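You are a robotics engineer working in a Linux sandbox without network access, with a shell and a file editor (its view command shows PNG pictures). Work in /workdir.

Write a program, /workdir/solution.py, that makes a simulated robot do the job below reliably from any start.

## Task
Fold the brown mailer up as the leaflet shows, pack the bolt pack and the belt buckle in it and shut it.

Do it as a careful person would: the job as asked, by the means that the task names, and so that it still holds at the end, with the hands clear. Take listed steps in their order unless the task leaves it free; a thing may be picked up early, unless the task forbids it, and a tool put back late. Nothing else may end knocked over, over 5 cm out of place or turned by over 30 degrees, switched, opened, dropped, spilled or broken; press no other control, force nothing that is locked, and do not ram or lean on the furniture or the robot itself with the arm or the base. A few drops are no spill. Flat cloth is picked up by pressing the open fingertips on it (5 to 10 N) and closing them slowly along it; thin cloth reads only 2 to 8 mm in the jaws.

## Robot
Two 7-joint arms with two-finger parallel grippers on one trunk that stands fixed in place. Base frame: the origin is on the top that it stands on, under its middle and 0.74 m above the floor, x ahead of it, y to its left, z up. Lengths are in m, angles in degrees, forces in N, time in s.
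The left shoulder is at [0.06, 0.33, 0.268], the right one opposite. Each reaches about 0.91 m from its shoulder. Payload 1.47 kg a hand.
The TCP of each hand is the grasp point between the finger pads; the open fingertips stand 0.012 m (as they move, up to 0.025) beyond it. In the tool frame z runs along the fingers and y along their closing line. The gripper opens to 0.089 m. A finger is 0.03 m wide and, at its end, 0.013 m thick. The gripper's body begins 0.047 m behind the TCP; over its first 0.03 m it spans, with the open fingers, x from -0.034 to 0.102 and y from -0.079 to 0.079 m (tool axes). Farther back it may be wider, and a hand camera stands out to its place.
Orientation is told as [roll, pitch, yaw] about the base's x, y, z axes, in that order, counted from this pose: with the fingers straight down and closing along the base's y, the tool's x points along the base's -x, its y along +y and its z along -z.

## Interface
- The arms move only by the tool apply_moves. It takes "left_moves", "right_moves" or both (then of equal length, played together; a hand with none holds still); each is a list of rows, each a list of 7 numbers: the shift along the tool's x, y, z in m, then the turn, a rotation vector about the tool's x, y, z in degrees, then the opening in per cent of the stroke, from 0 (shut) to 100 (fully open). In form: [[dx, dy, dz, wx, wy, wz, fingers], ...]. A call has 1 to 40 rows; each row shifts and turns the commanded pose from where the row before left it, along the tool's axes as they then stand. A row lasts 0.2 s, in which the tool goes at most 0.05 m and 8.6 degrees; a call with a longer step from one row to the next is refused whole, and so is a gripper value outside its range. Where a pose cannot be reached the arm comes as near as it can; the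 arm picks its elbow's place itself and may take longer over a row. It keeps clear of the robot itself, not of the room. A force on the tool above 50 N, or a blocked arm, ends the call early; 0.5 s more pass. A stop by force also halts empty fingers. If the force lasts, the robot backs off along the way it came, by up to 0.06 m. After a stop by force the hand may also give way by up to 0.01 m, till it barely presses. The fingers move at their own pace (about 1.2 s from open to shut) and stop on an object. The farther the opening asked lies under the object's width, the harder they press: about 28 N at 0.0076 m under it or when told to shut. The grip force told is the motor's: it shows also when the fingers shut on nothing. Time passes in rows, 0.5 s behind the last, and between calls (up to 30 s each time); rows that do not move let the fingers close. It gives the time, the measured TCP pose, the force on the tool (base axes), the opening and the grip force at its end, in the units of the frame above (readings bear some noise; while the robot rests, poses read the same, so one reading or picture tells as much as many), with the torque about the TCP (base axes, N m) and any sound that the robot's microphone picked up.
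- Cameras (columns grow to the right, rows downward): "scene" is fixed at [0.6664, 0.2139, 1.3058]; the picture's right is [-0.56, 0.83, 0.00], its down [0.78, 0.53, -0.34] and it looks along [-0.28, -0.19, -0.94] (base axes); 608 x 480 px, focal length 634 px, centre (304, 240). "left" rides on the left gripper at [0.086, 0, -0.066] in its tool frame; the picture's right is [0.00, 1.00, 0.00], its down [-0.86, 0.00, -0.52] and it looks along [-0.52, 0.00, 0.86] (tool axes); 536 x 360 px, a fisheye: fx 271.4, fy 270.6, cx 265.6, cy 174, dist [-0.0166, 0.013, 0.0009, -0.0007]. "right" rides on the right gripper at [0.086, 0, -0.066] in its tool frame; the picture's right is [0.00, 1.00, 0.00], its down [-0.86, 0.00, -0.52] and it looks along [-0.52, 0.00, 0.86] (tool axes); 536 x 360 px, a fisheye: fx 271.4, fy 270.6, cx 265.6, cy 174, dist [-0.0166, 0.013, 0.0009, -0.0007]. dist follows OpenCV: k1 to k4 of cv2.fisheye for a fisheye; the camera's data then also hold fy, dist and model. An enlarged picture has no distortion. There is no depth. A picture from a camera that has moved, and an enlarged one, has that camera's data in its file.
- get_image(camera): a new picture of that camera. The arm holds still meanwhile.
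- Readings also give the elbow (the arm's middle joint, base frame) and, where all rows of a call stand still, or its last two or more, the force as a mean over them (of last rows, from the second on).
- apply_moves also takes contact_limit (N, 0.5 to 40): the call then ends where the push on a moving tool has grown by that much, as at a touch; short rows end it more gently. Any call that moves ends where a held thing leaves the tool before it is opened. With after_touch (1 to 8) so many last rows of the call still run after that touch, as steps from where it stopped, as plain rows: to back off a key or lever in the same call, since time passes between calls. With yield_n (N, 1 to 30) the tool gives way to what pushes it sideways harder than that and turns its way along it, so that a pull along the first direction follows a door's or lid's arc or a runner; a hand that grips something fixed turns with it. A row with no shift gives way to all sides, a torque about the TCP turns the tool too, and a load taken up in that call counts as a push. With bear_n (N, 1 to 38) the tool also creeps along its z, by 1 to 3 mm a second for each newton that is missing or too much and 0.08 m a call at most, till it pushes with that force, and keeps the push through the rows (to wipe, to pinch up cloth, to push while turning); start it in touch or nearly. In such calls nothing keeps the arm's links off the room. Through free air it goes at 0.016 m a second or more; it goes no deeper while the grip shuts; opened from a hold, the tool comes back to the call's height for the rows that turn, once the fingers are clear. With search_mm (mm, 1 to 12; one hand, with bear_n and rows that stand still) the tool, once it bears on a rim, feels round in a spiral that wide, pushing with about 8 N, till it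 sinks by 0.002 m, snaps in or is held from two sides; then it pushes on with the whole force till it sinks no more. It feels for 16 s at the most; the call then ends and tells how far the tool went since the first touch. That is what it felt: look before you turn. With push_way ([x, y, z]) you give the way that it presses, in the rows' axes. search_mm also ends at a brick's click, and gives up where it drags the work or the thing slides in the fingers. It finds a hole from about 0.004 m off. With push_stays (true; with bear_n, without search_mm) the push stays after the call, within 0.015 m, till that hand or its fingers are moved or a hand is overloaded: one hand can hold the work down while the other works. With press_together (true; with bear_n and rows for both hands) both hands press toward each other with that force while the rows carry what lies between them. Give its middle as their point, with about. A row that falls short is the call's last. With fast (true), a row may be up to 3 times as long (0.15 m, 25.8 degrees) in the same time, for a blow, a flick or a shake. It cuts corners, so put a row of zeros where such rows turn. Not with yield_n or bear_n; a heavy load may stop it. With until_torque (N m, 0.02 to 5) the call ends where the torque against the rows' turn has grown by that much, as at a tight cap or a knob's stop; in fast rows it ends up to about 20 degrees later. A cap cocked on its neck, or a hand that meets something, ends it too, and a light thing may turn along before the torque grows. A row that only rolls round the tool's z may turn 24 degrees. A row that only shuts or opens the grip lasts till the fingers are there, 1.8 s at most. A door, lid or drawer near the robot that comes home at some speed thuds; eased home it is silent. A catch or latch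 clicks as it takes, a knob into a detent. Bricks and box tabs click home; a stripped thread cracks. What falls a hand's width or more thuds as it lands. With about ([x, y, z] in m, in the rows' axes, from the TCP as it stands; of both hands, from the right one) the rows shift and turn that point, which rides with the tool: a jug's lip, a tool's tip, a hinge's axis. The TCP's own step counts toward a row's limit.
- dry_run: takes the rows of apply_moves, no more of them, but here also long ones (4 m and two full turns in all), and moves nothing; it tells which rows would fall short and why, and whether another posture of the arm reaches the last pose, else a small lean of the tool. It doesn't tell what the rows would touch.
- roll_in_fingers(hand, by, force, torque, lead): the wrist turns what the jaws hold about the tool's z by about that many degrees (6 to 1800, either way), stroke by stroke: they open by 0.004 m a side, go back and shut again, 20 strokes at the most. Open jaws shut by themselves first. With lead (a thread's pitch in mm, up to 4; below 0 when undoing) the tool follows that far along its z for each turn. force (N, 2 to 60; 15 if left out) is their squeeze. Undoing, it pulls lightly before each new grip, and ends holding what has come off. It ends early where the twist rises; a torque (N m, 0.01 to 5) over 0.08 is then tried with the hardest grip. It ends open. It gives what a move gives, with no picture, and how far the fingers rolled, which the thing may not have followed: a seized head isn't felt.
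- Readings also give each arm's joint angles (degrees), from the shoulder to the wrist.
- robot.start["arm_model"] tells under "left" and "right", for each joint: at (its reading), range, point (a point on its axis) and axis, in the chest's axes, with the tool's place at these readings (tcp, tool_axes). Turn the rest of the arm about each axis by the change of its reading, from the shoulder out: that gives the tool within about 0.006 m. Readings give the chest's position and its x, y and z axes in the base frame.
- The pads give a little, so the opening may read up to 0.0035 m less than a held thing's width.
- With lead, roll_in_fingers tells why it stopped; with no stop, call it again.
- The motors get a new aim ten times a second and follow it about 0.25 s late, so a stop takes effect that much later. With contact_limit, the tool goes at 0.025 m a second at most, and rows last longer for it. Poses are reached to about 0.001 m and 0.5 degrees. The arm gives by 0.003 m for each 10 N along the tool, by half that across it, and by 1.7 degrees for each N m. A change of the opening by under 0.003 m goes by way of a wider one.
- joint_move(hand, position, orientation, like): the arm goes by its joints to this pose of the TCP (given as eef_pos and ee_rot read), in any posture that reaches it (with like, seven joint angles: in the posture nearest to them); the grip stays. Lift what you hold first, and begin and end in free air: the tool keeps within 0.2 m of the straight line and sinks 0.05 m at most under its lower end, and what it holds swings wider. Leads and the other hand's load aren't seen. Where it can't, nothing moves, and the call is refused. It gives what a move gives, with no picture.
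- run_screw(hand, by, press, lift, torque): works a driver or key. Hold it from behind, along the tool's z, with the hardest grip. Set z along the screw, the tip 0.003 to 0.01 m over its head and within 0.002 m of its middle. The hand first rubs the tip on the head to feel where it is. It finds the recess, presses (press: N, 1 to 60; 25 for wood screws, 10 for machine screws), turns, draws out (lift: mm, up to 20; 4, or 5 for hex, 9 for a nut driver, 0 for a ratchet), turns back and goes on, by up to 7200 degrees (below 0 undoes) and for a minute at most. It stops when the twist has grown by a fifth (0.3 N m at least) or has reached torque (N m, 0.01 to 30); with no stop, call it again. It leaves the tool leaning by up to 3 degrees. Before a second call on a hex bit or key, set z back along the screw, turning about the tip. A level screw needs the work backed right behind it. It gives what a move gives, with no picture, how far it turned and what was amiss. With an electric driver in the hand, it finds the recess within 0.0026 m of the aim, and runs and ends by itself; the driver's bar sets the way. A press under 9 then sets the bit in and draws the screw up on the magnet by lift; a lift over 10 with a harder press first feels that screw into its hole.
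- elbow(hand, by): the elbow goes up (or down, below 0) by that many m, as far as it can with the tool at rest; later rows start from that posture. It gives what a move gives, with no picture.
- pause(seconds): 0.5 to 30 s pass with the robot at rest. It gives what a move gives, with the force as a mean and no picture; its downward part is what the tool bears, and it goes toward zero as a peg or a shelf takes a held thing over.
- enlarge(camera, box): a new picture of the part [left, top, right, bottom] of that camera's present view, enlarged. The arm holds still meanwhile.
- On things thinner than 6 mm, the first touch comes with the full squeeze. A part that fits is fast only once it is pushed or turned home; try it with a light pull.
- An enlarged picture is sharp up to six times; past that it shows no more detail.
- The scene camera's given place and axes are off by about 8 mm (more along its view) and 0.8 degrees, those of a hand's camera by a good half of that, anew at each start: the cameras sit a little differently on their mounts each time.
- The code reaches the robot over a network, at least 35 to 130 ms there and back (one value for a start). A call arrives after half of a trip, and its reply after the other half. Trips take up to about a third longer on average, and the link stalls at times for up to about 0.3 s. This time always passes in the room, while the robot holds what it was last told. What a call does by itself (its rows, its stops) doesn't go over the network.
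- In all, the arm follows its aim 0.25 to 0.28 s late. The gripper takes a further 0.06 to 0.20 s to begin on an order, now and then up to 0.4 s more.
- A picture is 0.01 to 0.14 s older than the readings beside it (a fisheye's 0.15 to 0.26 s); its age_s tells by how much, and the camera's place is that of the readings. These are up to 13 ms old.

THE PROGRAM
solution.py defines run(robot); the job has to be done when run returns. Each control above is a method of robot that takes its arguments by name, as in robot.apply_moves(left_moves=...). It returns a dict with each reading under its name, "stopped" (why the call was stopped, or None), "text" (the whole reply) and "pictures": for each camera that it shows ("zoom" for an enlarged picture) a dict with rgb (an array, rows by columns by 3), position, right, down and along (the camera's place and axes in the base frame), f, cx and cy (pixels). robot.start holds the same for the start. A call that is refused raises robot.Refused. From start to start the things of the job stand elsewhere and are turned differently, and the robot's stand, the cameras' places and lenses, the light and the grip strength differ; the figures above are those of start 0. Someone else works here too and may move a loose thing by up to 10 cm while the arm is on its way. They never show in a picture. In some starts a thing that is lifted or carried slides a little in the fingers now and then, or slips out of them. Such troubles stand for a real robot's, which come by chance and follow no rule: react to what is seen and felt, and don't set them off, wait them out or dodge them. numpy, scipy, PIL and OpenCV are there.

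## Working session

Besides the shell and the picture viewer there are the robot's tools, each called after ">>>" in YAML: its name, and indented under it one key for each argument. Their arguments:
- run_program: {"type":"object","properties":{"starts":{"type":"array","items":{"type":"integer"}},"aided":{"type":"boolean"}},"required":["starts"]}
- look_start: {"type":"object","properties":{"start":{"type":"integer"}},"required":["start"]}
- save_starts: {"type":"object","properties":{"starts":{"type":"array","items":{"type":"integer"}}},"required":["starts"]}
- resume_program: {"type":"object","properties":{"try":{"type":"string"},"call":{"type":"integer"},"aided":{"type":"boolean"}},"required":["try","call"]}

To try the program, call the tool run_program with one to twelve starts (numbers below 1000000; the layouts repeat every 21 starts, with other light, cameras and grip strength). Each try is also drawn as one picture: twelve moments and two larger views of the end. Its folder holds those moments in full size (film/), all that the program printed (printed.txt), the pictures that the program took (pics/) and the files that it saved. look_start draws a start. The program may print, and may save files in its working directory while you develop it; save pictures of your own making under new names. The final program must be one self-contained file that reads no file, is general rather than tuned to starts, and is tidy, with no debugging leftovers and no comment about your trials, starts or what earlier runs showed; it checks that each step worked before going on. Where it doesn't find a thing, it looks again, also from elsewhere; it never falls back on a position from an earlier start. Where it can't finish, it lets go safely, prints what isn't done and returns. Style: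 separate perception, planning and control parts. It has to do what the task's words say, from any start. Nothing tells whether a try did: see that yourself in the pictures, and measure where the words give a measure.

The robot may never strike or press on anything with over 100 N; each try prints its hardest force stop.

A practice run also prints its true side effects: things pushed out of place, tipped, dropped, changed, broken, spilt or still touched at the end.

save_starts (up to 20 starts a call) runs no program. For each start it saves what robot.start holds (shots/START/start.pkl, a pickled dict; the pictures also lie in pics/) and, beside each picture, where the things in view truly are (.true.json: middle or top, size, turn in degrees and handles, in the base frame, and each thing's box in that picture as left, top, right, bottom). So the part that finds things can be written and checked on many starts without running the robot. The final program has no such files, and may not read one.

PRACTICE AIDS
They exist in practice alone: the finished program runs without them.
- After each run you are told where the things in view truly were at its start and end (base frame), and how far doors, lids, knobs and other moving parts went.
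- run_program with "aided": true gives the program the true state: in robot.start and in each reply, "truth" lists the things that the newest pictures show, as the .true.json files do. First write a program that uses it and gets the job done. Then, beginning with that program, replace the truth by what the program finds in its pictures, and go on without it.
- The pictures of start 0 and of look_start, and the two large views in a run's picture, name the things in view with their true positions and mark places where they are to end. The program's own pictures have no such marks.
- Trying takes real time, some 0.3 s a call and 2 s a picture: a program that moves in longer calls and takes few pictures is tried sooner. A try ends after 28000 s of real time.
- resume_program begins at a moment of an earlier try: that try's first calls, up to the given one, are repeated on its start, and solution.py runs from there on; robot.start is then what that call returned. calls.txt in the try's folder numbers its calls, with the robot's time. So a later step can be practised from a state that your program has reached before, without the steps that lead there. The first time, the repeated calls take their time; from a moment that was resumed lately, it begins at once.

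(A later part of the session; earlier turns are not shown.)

```bash
cd /workdir; ls; ls src dev; wc -l src/* dev/*
```

```text
dev
pics
runs
shots
solution.py
src
start0
dev:
carve.py
dbg.py
e1.py
e2.py
e3.py
e4.py
e5.py
e6.py
e7.py
e8.py
e9.py
edge.py
fake.py
kin.py
last.sh
lib.py
map.py
mk.sh
mont.py
off.py
plan.py
rect.py
s1.py
s2.py
s3.py
s4.py
s5.py
s6.py
s7.py
s8.py
t1.py
t10.py
t2.py
t3.py
t4.py
t5.py
t6.py
t7.py
t8.py
t9.py

src:
a_base.py
b_arm.py
d_strokes.py
e_control.py
   105 src/a_base.py
   192 src/b_arm.py
    42 src/d_strokes.py
    88 src/e_control.py
    37 dev/carve.py
    22 dev/dbg.py
    23 dev/e1.py
    25 dev/e2.py
    24 dev/e3.py
    20 dev/e4.py
    34 dev/e5.py
     4 dev/e6.py
     5 dev/e7.py
    13 dev/e8.py
    73 dev/e9.py
    11 dev/edge.py
   144 dev/fake.py
    55 dev/kin.py
     2 dev/last.sh
   110 dev/lib.py
    15 dev/map.py
     2 dev/mk.sh
    13 dev/mont.py
    31 dev/off.py
    96 dev/plan.py
    11 dev/rect.py
    69 dev/s1.py
    91 dev/s2.py
    40 dev/s3.py
    27 dev/s4.py
    52 dev/s5.py
    35 dev/s6.py
    57 dev/s7.py
    60 dev/s8.py
    25 dev/t1.py
     4 dev/t10.py
     5 dev/t2.py
    19 dev/t3.py
     9 dev/t4.py
     8 dev/t5.py
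     8 dev/t6.py
    12 dev/t7.py
    12 dev/t8.py
    12 dev/t9.py
  1742 total
```

```bash
cd /workdir; cat src/a_base.py src/b_arm.py
```

```text
"""Folds a roll-end mailer, packs a bolt pack and a belt buckle in it and shuts it."""
import re

import cv2
import numpy as np
from scipy import ndimage
from scipy.spatial.transform import Rotation

OTHER = {'left': 'right', 'right': 'left'}
UP = np.array([0., 0., 1.])


class Trouble(Exception):
    """A step cannot be done, or did not work."""


# ====================================================================== geometry

def sin(deg):
    return np.sin(np.radians(deg))


def cos(deg):
    return np.cos(np.radians(deg))


def unit(v):
    v = np.asarray(v, float)
    return v / np.linalg.norm(v)


def turn(axis, deg):
    return Rotation.from_rotvec(unit(axis) * np.radians(deg)).as_matrix()


def wrap(deg):
    return (deg + 180) % 360 - 180


def bearing(azimuth, elevation):
    return np.array([cos(azimuth) * cos(elevation), sin(azimuth) * cos(elevation), sin(elevation)])


class Frame:
    """A frame on the table top. With side = -1 its first axis is mirrored."""

    def __init__(self, x, y, yaw, side=1):
        self.x, self.y, self.yaw = x, y, yaw
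        self.origin = np.array([x, y, 0.])
        self.axes = turn(UP, yaw) * [side, 1, 1]

    def mirrored(self, side):
        return Frame(self.x, self.y, self.yaw, side)

    def to_base(self, points):
        return np.asarray(points, float) @ self.axes.T + self.origin

    def from_base(self, points):
        return (np.asarray(points, float) - self.origin) @ self.axes

    def hand(self, tip, back, camera, width=0.):
        """The hand whose fingertips flank `tip`, with its wrist towards `back` and its camera towards `camera`."""
        z = -unit(self.axes @ back)
        y = unit(np.cross(z, self.axes @ camera))
        return Hand(self.to_base(tip) - z * finger_reach(width), np.stack([np.cross(y, z), y, z], 1), width)


STROKE = 0.089
FINGERS_DOWN = np.diag([-1., 1., -1.])


def finger_reach(width):
    """How far the fingertips stand beyond the TCP; the fingers swing on parallel links."""
    swing = (width / 2 - 0.009) / 0.055
    return 0.012 + 0.055 * (np.sqrt(1 - swing ** 2) - 0.7644)


class Hand:
    """A pose of the TCP with an opening of the fingers."""

    def __init__(self, p, R, width):
        self.p, self.R, self.width = np.asarray(p, float), R, width

    def shifted(self, by):
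        return Hand(self.p + by, self.R, self.width)

    def backed(self, by):
        return self.shifted(-by * self.R[:, 2])

    def opened(self, width):
        return Hand(self.p, self.R, width)

    def flipped(self):
        return Hand(self.p, self.R * [-1, -1, 1], self.width)


def between(path, step, swing):
    """The path cut into pieces no longer than `step` and `swing`, without its first pose."""
    out = []
    for a, b in zip(path, path[1:]):
        spin = Rotation.from_matrix(a.R.T @ b.R).as_rotvec()
        n = max(1, int(np.ceil(max(np.linalg.norm(b.p - a.p) / step, np.degrees(np.linalg.norm(spin)) / swing) - 1e-6)))
        out += [Hand(a.p + (b.p - a.p) * i / n, a.R @ Rotation.from_rotvec(spin * i / n).as_matrix(), b.width)
                for i in range(1, n + 1)]
    return out


# ====================================================================== planning: the arms

# The right arm stretched upwards, from its shoulder; the left arm is its mirror image.
JOINT_POINTS = np.array([[0, 0, 0], [0, 0, 0], [0, 0, .293], [.0525, 0, .293], [-.025, 0, .6355],
                         [-.025, 0, .6355], [-.101, 0, .7325]])
TCP_POINT, TCP_AXES = np.array([-.101, 0, .8825]), np.diag([-1., -1., 1.])
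JOINT_LOW = np.array([-175, -116, -175, -3, -175, -95, -175.])
JOINT_HIGH = np.array([175, 118, 175, 181, 175, 178, 175.])
SHOULDER = {'left': np.array([.06, .33, .268]), 'right': np.array([.06, -.33, .268])}
# Spheres that cover the links (link, x, y, z, radius) and the hand (x, y, z, radius in tool axes).
LINK_SPHERES = np.array([
    [0, 0, 0, -.22, .052], [0, 0, 0, -.15, .048], [1, 0, 0, -.07, .047], [1, 0, 0, 0, .047], [1, 0, .03, 0, .047],
    [2, 0, .08, 0, .047], [2, 0, .085, .06, .042], [2, 0, .075, .11, .047], [2, 0, .03, .14, .045],
    [2, 0, 0, .17, .045], [3, 0, 0, .21, .042], [3, .025, .005, .255, .043], [3, .0525, .02, .293, .045],
    [3, .0525, -.02, .293, .045], [4, .0525, -.085, .293, .048], [4, .015, -.09, .33, .048],
    [4, -.02, -.08, .37, .048], [4, -.025, -.02, .4, .042], [4, -.025, 0, .44, .04], [4, -.025, 0, .48, .04],
    [5, -.025, -.01, .5, .04], [5, -.025, -.045, .54, .032], [5, -.025, -.058, .59, .03],
    [5, -.025, -.045, .6355, .04], [6, -.025, .015, .6355, .042], [6, -.06, .01, .6355, .042],
    [6, -.101, 0, .625, .042], [6, -.101, 0, .68, .04], [6, -.101, 0, .73, .04]])
HAND_SPHERES = np.array([
    [0, 0, -.115, .04], [0, .022, -.075, .032], [0, -.022, -.075, .032], [0, .07, -.053, .014],
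    [0, -.07, -.053, .014], [0, .055, -.07, .014], [0, -.055, -.07, .014], [.088, 0, -.07, .018],
    [.06, 0, -.095, .012], [-.058, 0, -.1, .025], [0, 0, -.03, .025], [0, 0, .005, .018]])
RADIUS = np.r_[LINK_SPHERES[:, 4], HAND_SPHERES[:, 3]]
LINK = np.r_[LINK_SPHERES[:, 0], np.full(len(HAND_SPHERES), 7)].astype(int)
FINGER = np.arange(len(LINK)) >= len(LINK) - 2


def handedness(arm):
    return -1 if arm == 'left' else 1


def chain(arm, joints):
    """Rotation and shift of each link for a batch of postures."""
    q = np.radians(np.atleast_2d(joints))
    R, t = np.empty((8, len(q), 3, 3)), np.empty((8, len(q), 3))
    R[0], t[0] = np.eye(3), SHOULDER[arm]
    for i in range(7):
        step, c, s = np.zeros((len(q), 3, 3)), np.cos(q[:, i]), np.sin(q[:, i])
        a, b, s = (0, 1, s * handedness(arm)) if i % 2 == 0 else (2, 0, s)
        step[:, a, a], step[:, b, b], step[:, b, a], step[:, a, b], step[:, 3 - a - b, 3 - a - b] = c, c, s, -s, 1
        R[i + 1] = R[i] @ step
        t[i + 1] = t[i] + (R[i] - R[i + 1]) @ JOINT_POINTS[i]
    return R, t


def tool_pose(arm, joints):
    R, t = chain(arm, joints)
    return R[7] @ TCP_POINT + t[7], R[7] @ TCP_AXES


def solve(arm, hand, joints, rounds):
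    """Least-motion inverse kinematics from a batch of postures; also tells which of them arrive."""
    q = np.array(np.atleast_2d(joints), float)
    for k in range(rounds + 1):
        R, t = chain(arm, q)
        tcp = R[7] @ TCP_POINT + t[7]
        miss = np.c_[hand.p - tcp, .3 * Rotation.from_matrix(hand.R @ (R[7] @ TCP_AXES).transpose(0, 2, 1)).as_rotvec()]
        worst = np.abs(miss).max(1)
        if k == rounds or worst.max() < 2e-4:
            return q, worst < 6e-4
        axes = np.stack([R[i][:, :, 1] if i % 2 else R[i][:, :, 2] * handedness(arm) for i in range(7)], 1)
        levers = tcp[:, None] - np.stack([R[i] @ JOINT_POINTS[i] + t[i] for i in range(7)], 1)
        J = np.concatenate([np.cross(axes, levers), .3 * axes], 2)
        dq = (J @ np.linalg.solve(J.transpose(0, 2, 1) @ J + 1e-5 * np.eye(6), miss[..., None]))[..., 0]
        dq *= np.minimum(1, .4 / (np.abs(dq).max(1, keepdims=True) + 1e-9))
        q = np.clip(q + np.degrees(dq), JOINT_LOW, JOINT_HIGH)


def spheres(arm, joints):
    R, t = chain(arm, joints)
    centres = np.vstack([LINK_SPHERES[:, 1:4] * [1, handedness(arm), 1], TCP_POINT + HAND_SPHERES[:, :3] @ TCP_AXES.T])
    return np.einsum('knij,kj->nki', R[LINK], centres) + t[LINK].transpose(1, 0, 2)


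def box_gap(centres, low, high):
    outside = np.maximum(np.asarray(low) - centres, centres - np.asarray(high))
    return np.linalg.norm(np.maximum(outside, 0), axis=-1) + np.minimum(outside.max(-1), 0)


def sphere_gap(a, radius_a, b, radius_b):
    square = (a * a).sum(-1)[:, :, None] + (b * b).sum(-1)[:, None] - 2 * a @ b.transpose(0, 2, 1)
    return (np.sqrt(np.maximum(square, 0)) - radius_a[:, None] - radius_b).min((1, 2))


class Room:
    """What the arms have to keep clear of, told from the table's front left corner."""

    def __init__(self, front, end):
        self.front, self.end = front, end
        self.fixed = [((front - .235, end + .02, -1), (front - .2, end + .06, 2)),        # shelf post
                      ((-1, end + .02, .24), (front - .2, 2, .30)),                       # shelf boards
                      ((-1, end + .02, .68), (front - .2, 2, .76)),
                      ((-1, -2, -1), (front - .68, 2, 2)),                                # wall
                      ((-1, -.25, -1), (front - .47, .25, .33)),                          # leaflets
                      ((-1, -1.2, -1), (front - .42, end - .95, .33)),
                      ((-.02, -.02, -1), (.02, .02, 1.2)), ((-.07, -.035, -1), (.075, .035, .115))]   # trunk
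        self.table = ((-1, -2, -.1), (front, end, .035))
        self.work = []

    def gap(self, arm, joints, other, working=False):
        """The least clearance in each posture. A working hand may be at the table and at the work."""
        c = spheres(arm, joints)
        moving, near = LINK >= 2, (LINK >= 3) & ((LINK < 7) | (not working))
        gaps = [(box_gap(c[:, moving], *box) - RADIUS[moving]).min(1) for box in self.fixed]
        gaps.append((box_gap(c[:, near], *self.table) - RADIUS[near]).min(1))
        body = (LINK == 7) & ~FINGER
        gaps.append((box_gap(c[:, body], (-1, -2, -.04), (self.front, self.end, -.008)) - RADIUS[body]).min(1))
        gaps += [(box_gap(frame.from_base(c[:, near]), *box) - RADIUS[near]).min(1) for frame, box in self.work]
        for a, b in ((LINK >= 5, LINK <= 2), (LINK == 7, (LINK == 3) | (LINK == 4))):
            gaps.append(sphere_gap(c[:, a], RADIUS[a], c[:, b], RADIUS[b]))
        if other is not None:
            gaps.append(sphere_gap(c[:, moving], RADIUS[moving], spheres(OTHER[arm], other), RADIUS))
        return np.min(gaps, 0)


def follow(arm, joints, path):
    """The postures along a path of the hand, for a batch of first postures."""
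    track, arrived = [], True
    for hand in [path[0]] + between(path, .04, 14):
        joints, good = solve(arm, hand, joints, 5)
        track.append(joints)
        arrived = arrived & good
    return np.array(track), arrived


def comfort(room, arm, track, other):
    """A length that grows with clearance and with the distance from joint limits and from a straight wrist or elbow."""
    gap = room.gap(arm, track.reshape(-1, 7), other, working=True).reshape(track.shape[:2]).min(0)
    slack = np.minimum(track - JOINT_LOW, JOINT_HIGH - track) + [0, 0, 0, 12, 0, 0, 0]
    slack = np.minimum(slack.min(2), np.minimum(np.abs(track[..., 5]), track[..., 3] - 15)).min(0)
    return np.minimum(np.minimum(gap, .0016 * slack), .04)


def best_postures(room, arm, paths, now, other, tries=70):
    """(comfort, path, first posture, last posture) for ways to work along one of the paths, the best first."""
    seeds = np.random.default_rng(0).uniform([-90, -50, -90, 60, -170, -70, -150], [110, 80, 150, 160, 170, 130, 150], (tries, 7))
    seeds[:tries // 2, 4] *= .35
    seeds[:tries // 2, 5] = 65
    seeds[0] = now
    found = []
    for path in paths:
        first, good = solve(arm, path[0], seeds, 30)
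        if good.any():
            track, good = follow(arm, first[good], path)
            track = track[:, good]
            if good.any():
                found += [(c, path, a, b) for c, a, b in zip(comfort(room, arm, track, other), track[0], track[-1])]
    return sorted(found, key=lambda f: 2.5e-5 * np.linalg.norm(f[2] - now) - f[0])


def route(room, arm, start, goal, other):
    """Postures through which straight joint moves lead clear from start to goal, or None."""
    ends = np.array([start, goal])
    end_gaps = room.gap(arm, ends, other)

    def free(a, b):
        line = np.linspace(a, b, int(np.abs(b - a).max() / 3) + 3)
        tcp = tool_pose(arm, line)[0]
        chord = np.linspace(tcp[0], tcp[-1], len(tcp))
        if np.linalg.norm(tcp - chord, axis=1).max() > .17 or tcp[:, 2].min() < min(tcp[0, 2], tcp[-1, 2]) - .04:
            return False
        away = np.abs(line[:, None] - ends).max(2)
        wanted = np.minimum(.03, (end_gaps - .003 + .0005 * away).min(1))
        return bool((room.gap(arm, line, other) > wanted).all())

    rng = np.random.default_rng(0)
    trees = [[[start]], [[goal]]]
    way = [start, goal] if free(start, goal) else None
    for k in range(1500):
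        if way:
            break
        grown, far = trees[k % 2], trees[1 - k % 2]
        aim = np.clip(ends[rng.integers(2)] + rng.normal(size=7) * rng.uniform(15, 70), JOINT_LOW + 8, JOINT_HIGH - 8)
        branch = min(grown, key=lambda b: np.linalg.norm(b[-1] - aim))
        tip = branch[-1] + (aim - branch[-1]) * min(1, rng.uniform(15, 70) / np.linalg.norm(aim - branch[-1]))
        if not free(branch[-1], tip):
            continue
        grown.append(branch + [tip])
        meeting = min(far, key=lambda b: np.linalg.norm(b[-1] - tip))
        steps = list(np.linspace(tip, meeting[-1], int(np.linalg.norm(meeting[-1] - tip) / 70) + 2))
        if all(free(a, b) for a, b in zip(steps, steps[1:])):
            way = (branch + steps[:-1] + meeting[::-1])[::-1 if k % 2 else 1]
    if way is None:
        return None
    short, i = [], 0
    while i < len(way) - 1:
        i = next(j for j in range(len(way) - 1, i, -1) if j == i + 1 or free(way[i], way[j]))
        short.append(way[i])
    return short
```

```bash
cd /workdir; cat src/d_strokes.py src/e_control.py dev/dbg.py dev/mk.sh dev/last.sh
```

```text
# ====================================================================== planning: the strokes
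# The mailer's frame: u along the front wall, v from the front wall to the lid, z up, from the floor's middle.

HALF_DEPTH, WALL, CARD = .0565, .063, .003
U, V = np.array([1., 0., 0.]), np.array([0., 1., 0.])


def hinged(hinge_v, angle, out, reach, u):
    """A point `reach` from the front (out = -1) or back (out = 1) hinge, and that panel's length and inner normal."""
    along, normal = np.array([0, out * cos(angle), sin(angle)]), np.array([0, -out * sin(angle), cos(angle)])
    return np.array([u, hinge_v, CARD / 2]) + reach * along, along, normal


def pinch(frame, out, angle, reach, u, skew, width):
    """The hand that pinches the front wall or the lid at a fold angle, leaning by `skew` towards +u."""
    tip, along, normal = hinged(out * HALF_DEPTH, angle, out, reach, u)
    return frame.hand(tip, along * cos(skew) + U * sin(skew), along * sin(skew) - U * cos(skew), width)


def wall_grip(frame, angle, width=0.):
    """The hand that grips the front wall from above, away from the side that is worked on."""
    tip, along, _ = hinged(-HALF_DEPTH, angle, -1, .025, -.055)
    return frame.hand(tip, along * cos(10) - U * sin(10), -U, width)


def paddle(frame, u, v, z=.028, roll=0):
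    """The shut fingers as a paddle that reaches in from the side, its camera rolled towards the front."""
    return frame.hand((u, v, z), bearing(0, 33), bearing(-90, 90 - roll))


def flap_pinch(frame, raised, bent, width=0.):
    """The hand that pinches the side flap's end, with its outer wall raised and its top crease bent."""
    knee = np.array([.0933, 0, CARD / 2]) + (WALL - .004 * bent / 80) * bearing(0, raised)
    return frame.hand(knee + .04 * bearing(0, raised + bent), bearing(0, raised + bent), V, width)


def straddle(frame, u, z, pitch, width=.06):
    """The hand astride the side wall, told by the tip of its inner finger."""
    middle = np.array([u, -.005, z]) - width / 2 * bearing(0, pitch + 90)
    return frame.hand(middle, bearing(0, pitch), -V, width)


# ====================================================================== control

class Arms:
    """Moves the arms and keeps the newest readings."""

    def __init__(self, robot, room):
        self.robot, self.room, self.reply = robot, room, robot.start
        self.aim = {}
        for arm in OTHER:
            self.aim[arm] = self.measured(arm)
        self.pinning = set()

    def measured(self, arm):
        R = Rotation.from_euler('xyz', self.reply[arm + '_ee_rot'], degrees=True).as_matrix() @ FINGERS_DOWN
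        width = self.aim[arm].width if arm in self.aim else self.opening(arm)
        return Hand(self.reply[arm + '_eef_pos'], R, width)

    def joints(self, arm):
        return np.array(self.reply[arm + '_joint angles'], float)

    def opening(self, arm):
        return float(np.clip(self.reply[arm + '_gripper_width'], 0, STROKE))

    def force(self, arm):
        return np.array(self.reply[arm + '_ft_force'], float)

    def move(self, arm, path, step=.04, swing=8, sliding=True, **options):
        """Takes the hand along the path. Tells whether a touch, where one was asked for, ended the move."""
        hands = between([self.aim[arm]] + list(path), step, swing)
        while hands:
            rows, batch, hands = [], hands[:40], hands[40:]
            for hand in batch:
                last, self.aim[arm] = self.aim[arm], hand
                spin = np.degrees(Rotation.from_matrix(last.R.T @ hand.R).as_rotvec())
                rows.append([float(x) for x in (*last.R.T @ (hand.p - last.p), *spin, min(100, 100 * hand.width / STROKE))])
            self.reply = self.robot.apply_moves(**{arm + '_moves': rows}, **options)
            stopped = self.reply['stopped'] or ''
            short = np.linalg.norm(self.measured(arm).p - self.aim[arm].p) > .018 and 'bear_n' not in options
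            if stopped or short or 'bear_n' in options:
                self.aim[arm] = self.measured(arm)
            if 'changed by as much' in stopped:
                return True
            if 'left the tool' in stopped and sliding:
                row = re.search(r'row (\d+)', stopped)
                hands = between([self.aim[arm]] + batch[int(row[1]) - 1 if row else -1:] + hands, step, swing)
            elif stopped or short:
                raise Trouble(f'the {arm} arm did not get through: {stopped or "it fell short"}')
        return False

    def grip(self, arm, width):
        self.move(arm, [self.aim[arm].opened(width)])

    def prepare(self, arm, path, either_way=True):
        """Brings the hand to the first pose of a path, in a posture that suits all of it.

        Gives the path, turned by half a turn about the fingers if that suits the arm better."""
        paths = [path, [hand.flipped() for hand in path]] if either_way else [path]
        now, other = self.joints(arm), self.joints(OTHER[arm])
        for score, path, first, _ in best_postures(self.room, arm, paths, now, other)[:6]:
            way = route(self.room, arm, now, first, other) if score > .004 else None
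            if way:
                trace('prepare', arm, np.round(first), '%.3f' % score, len(way))
                for posture in way[:-1]:
                    p, R = tool_pose(arm, posture)
                    self.swing(arm, Hand(p[0], R[0], self.aim[arm].width), posture)
                self.swing(arm, path[0].opened(self.aim[arm].width), first)
                return path
        raise Trouble(f'the {arm} arm finds no way to its work')

    def swing(self, arm, hand, posture):
        angles = Rotation.from_matrix(hand.R @ FINGERS_DOWN).as_euler('xyz', degrees=True)
        self.reply = self.robot.joint_move(hand=arm, position=hand.p.tolist(), orientation=angles.tolist(), like=posture.tolist())
        self.aim[arm] = hand
        if self.reply['stopped']:
            self.aim[arm] = self.measured(arm)
            raise Trouble(f'the {arm} arm was stopped on its way: {self.reply["stopped"]}')

    def pin(self, arm, newtons):
        """Presses the fingers on what lies just before them, and leaves them pressing."""
        self.move(arm, [self.aim[arm]] * 2, bear_n=newtons, push_stays=True)
        self.pinning.add(arm)

    def unpin(self, arm):
        self.pinning.discard(arm)
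        self.reply = self.robot.apply_moves(**{arm + '_moves': [[0, 0, -.012, 0, 0, 0, 100 * self.aim[arm].width / STROKE]] * 2})
        self.aim[arm] = self.measured(arm)


LOG = open('log.txt', 'w')
np.set_printoptions(precision=4, suppress=True, linewidth=200)
def trace(*a):
    print(*a, file=LOG, flush=True)
def truth(r, name):
    for t in r.get('truth', []):
        if t['name'] == name: return t
SHORT = lambda n: ''.join(w[0] for w in n.replace('brown mailer ', '').split())
def state(r):
    m = truth(r, 'brown mailer')
    return 't%.0f ' % r.get('t', 0) + (f"M{m['centre']} y{m['yaw']:.0f} t{m['tilt']} " if m else '') + ' '.join(f"{SHORT(t['name'])}={t['now']:.0f}" for t in sorted(r.get('truth', []), key=lambda t: t['name']) if 'now' in t and abs(t['now']) > 0.9 and 'mailer' in t['name'])
def true_frame(r):
    m = truth(r, 'brown mailer'); return Frame(*m['centre'][:2], m['yaw'])
CAM = {}
def zoom(robot, X, rad):
    if not CAM: CAM.update(robot.start['pictures']['scene'] if 'scene' in robot.start.get('pictures', {}) else robot.get_image(camera='scene')['pictures']['scene'])
    p = CAM; d = np.array(X) - p['position']; z = d @ p['along']
    c = np.array([p['cx'] + p['f'] * (d @ p['right']) / z, p['cy'] + p['f'] * (d @ p['down']) / z]); h = min(239, rad * p['f'] / np.linalg.norm(d)); w = h * 608 / 480
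    c = np.clip(c, [w, h], [608 - w, 480 - h])
    return robot.enlarge(camera='scene', box=[int(c[0] - w), int(c[1] - h), int(c[0] + w), int(c[1] + h)])
#!/bin/bash
cd /workdir; cat src/[a-f]_*.py dev/dbg.py dev/$1.py > solution.py
#!/bin/bash
ls -dt /workdir/runs/* | head -1
```

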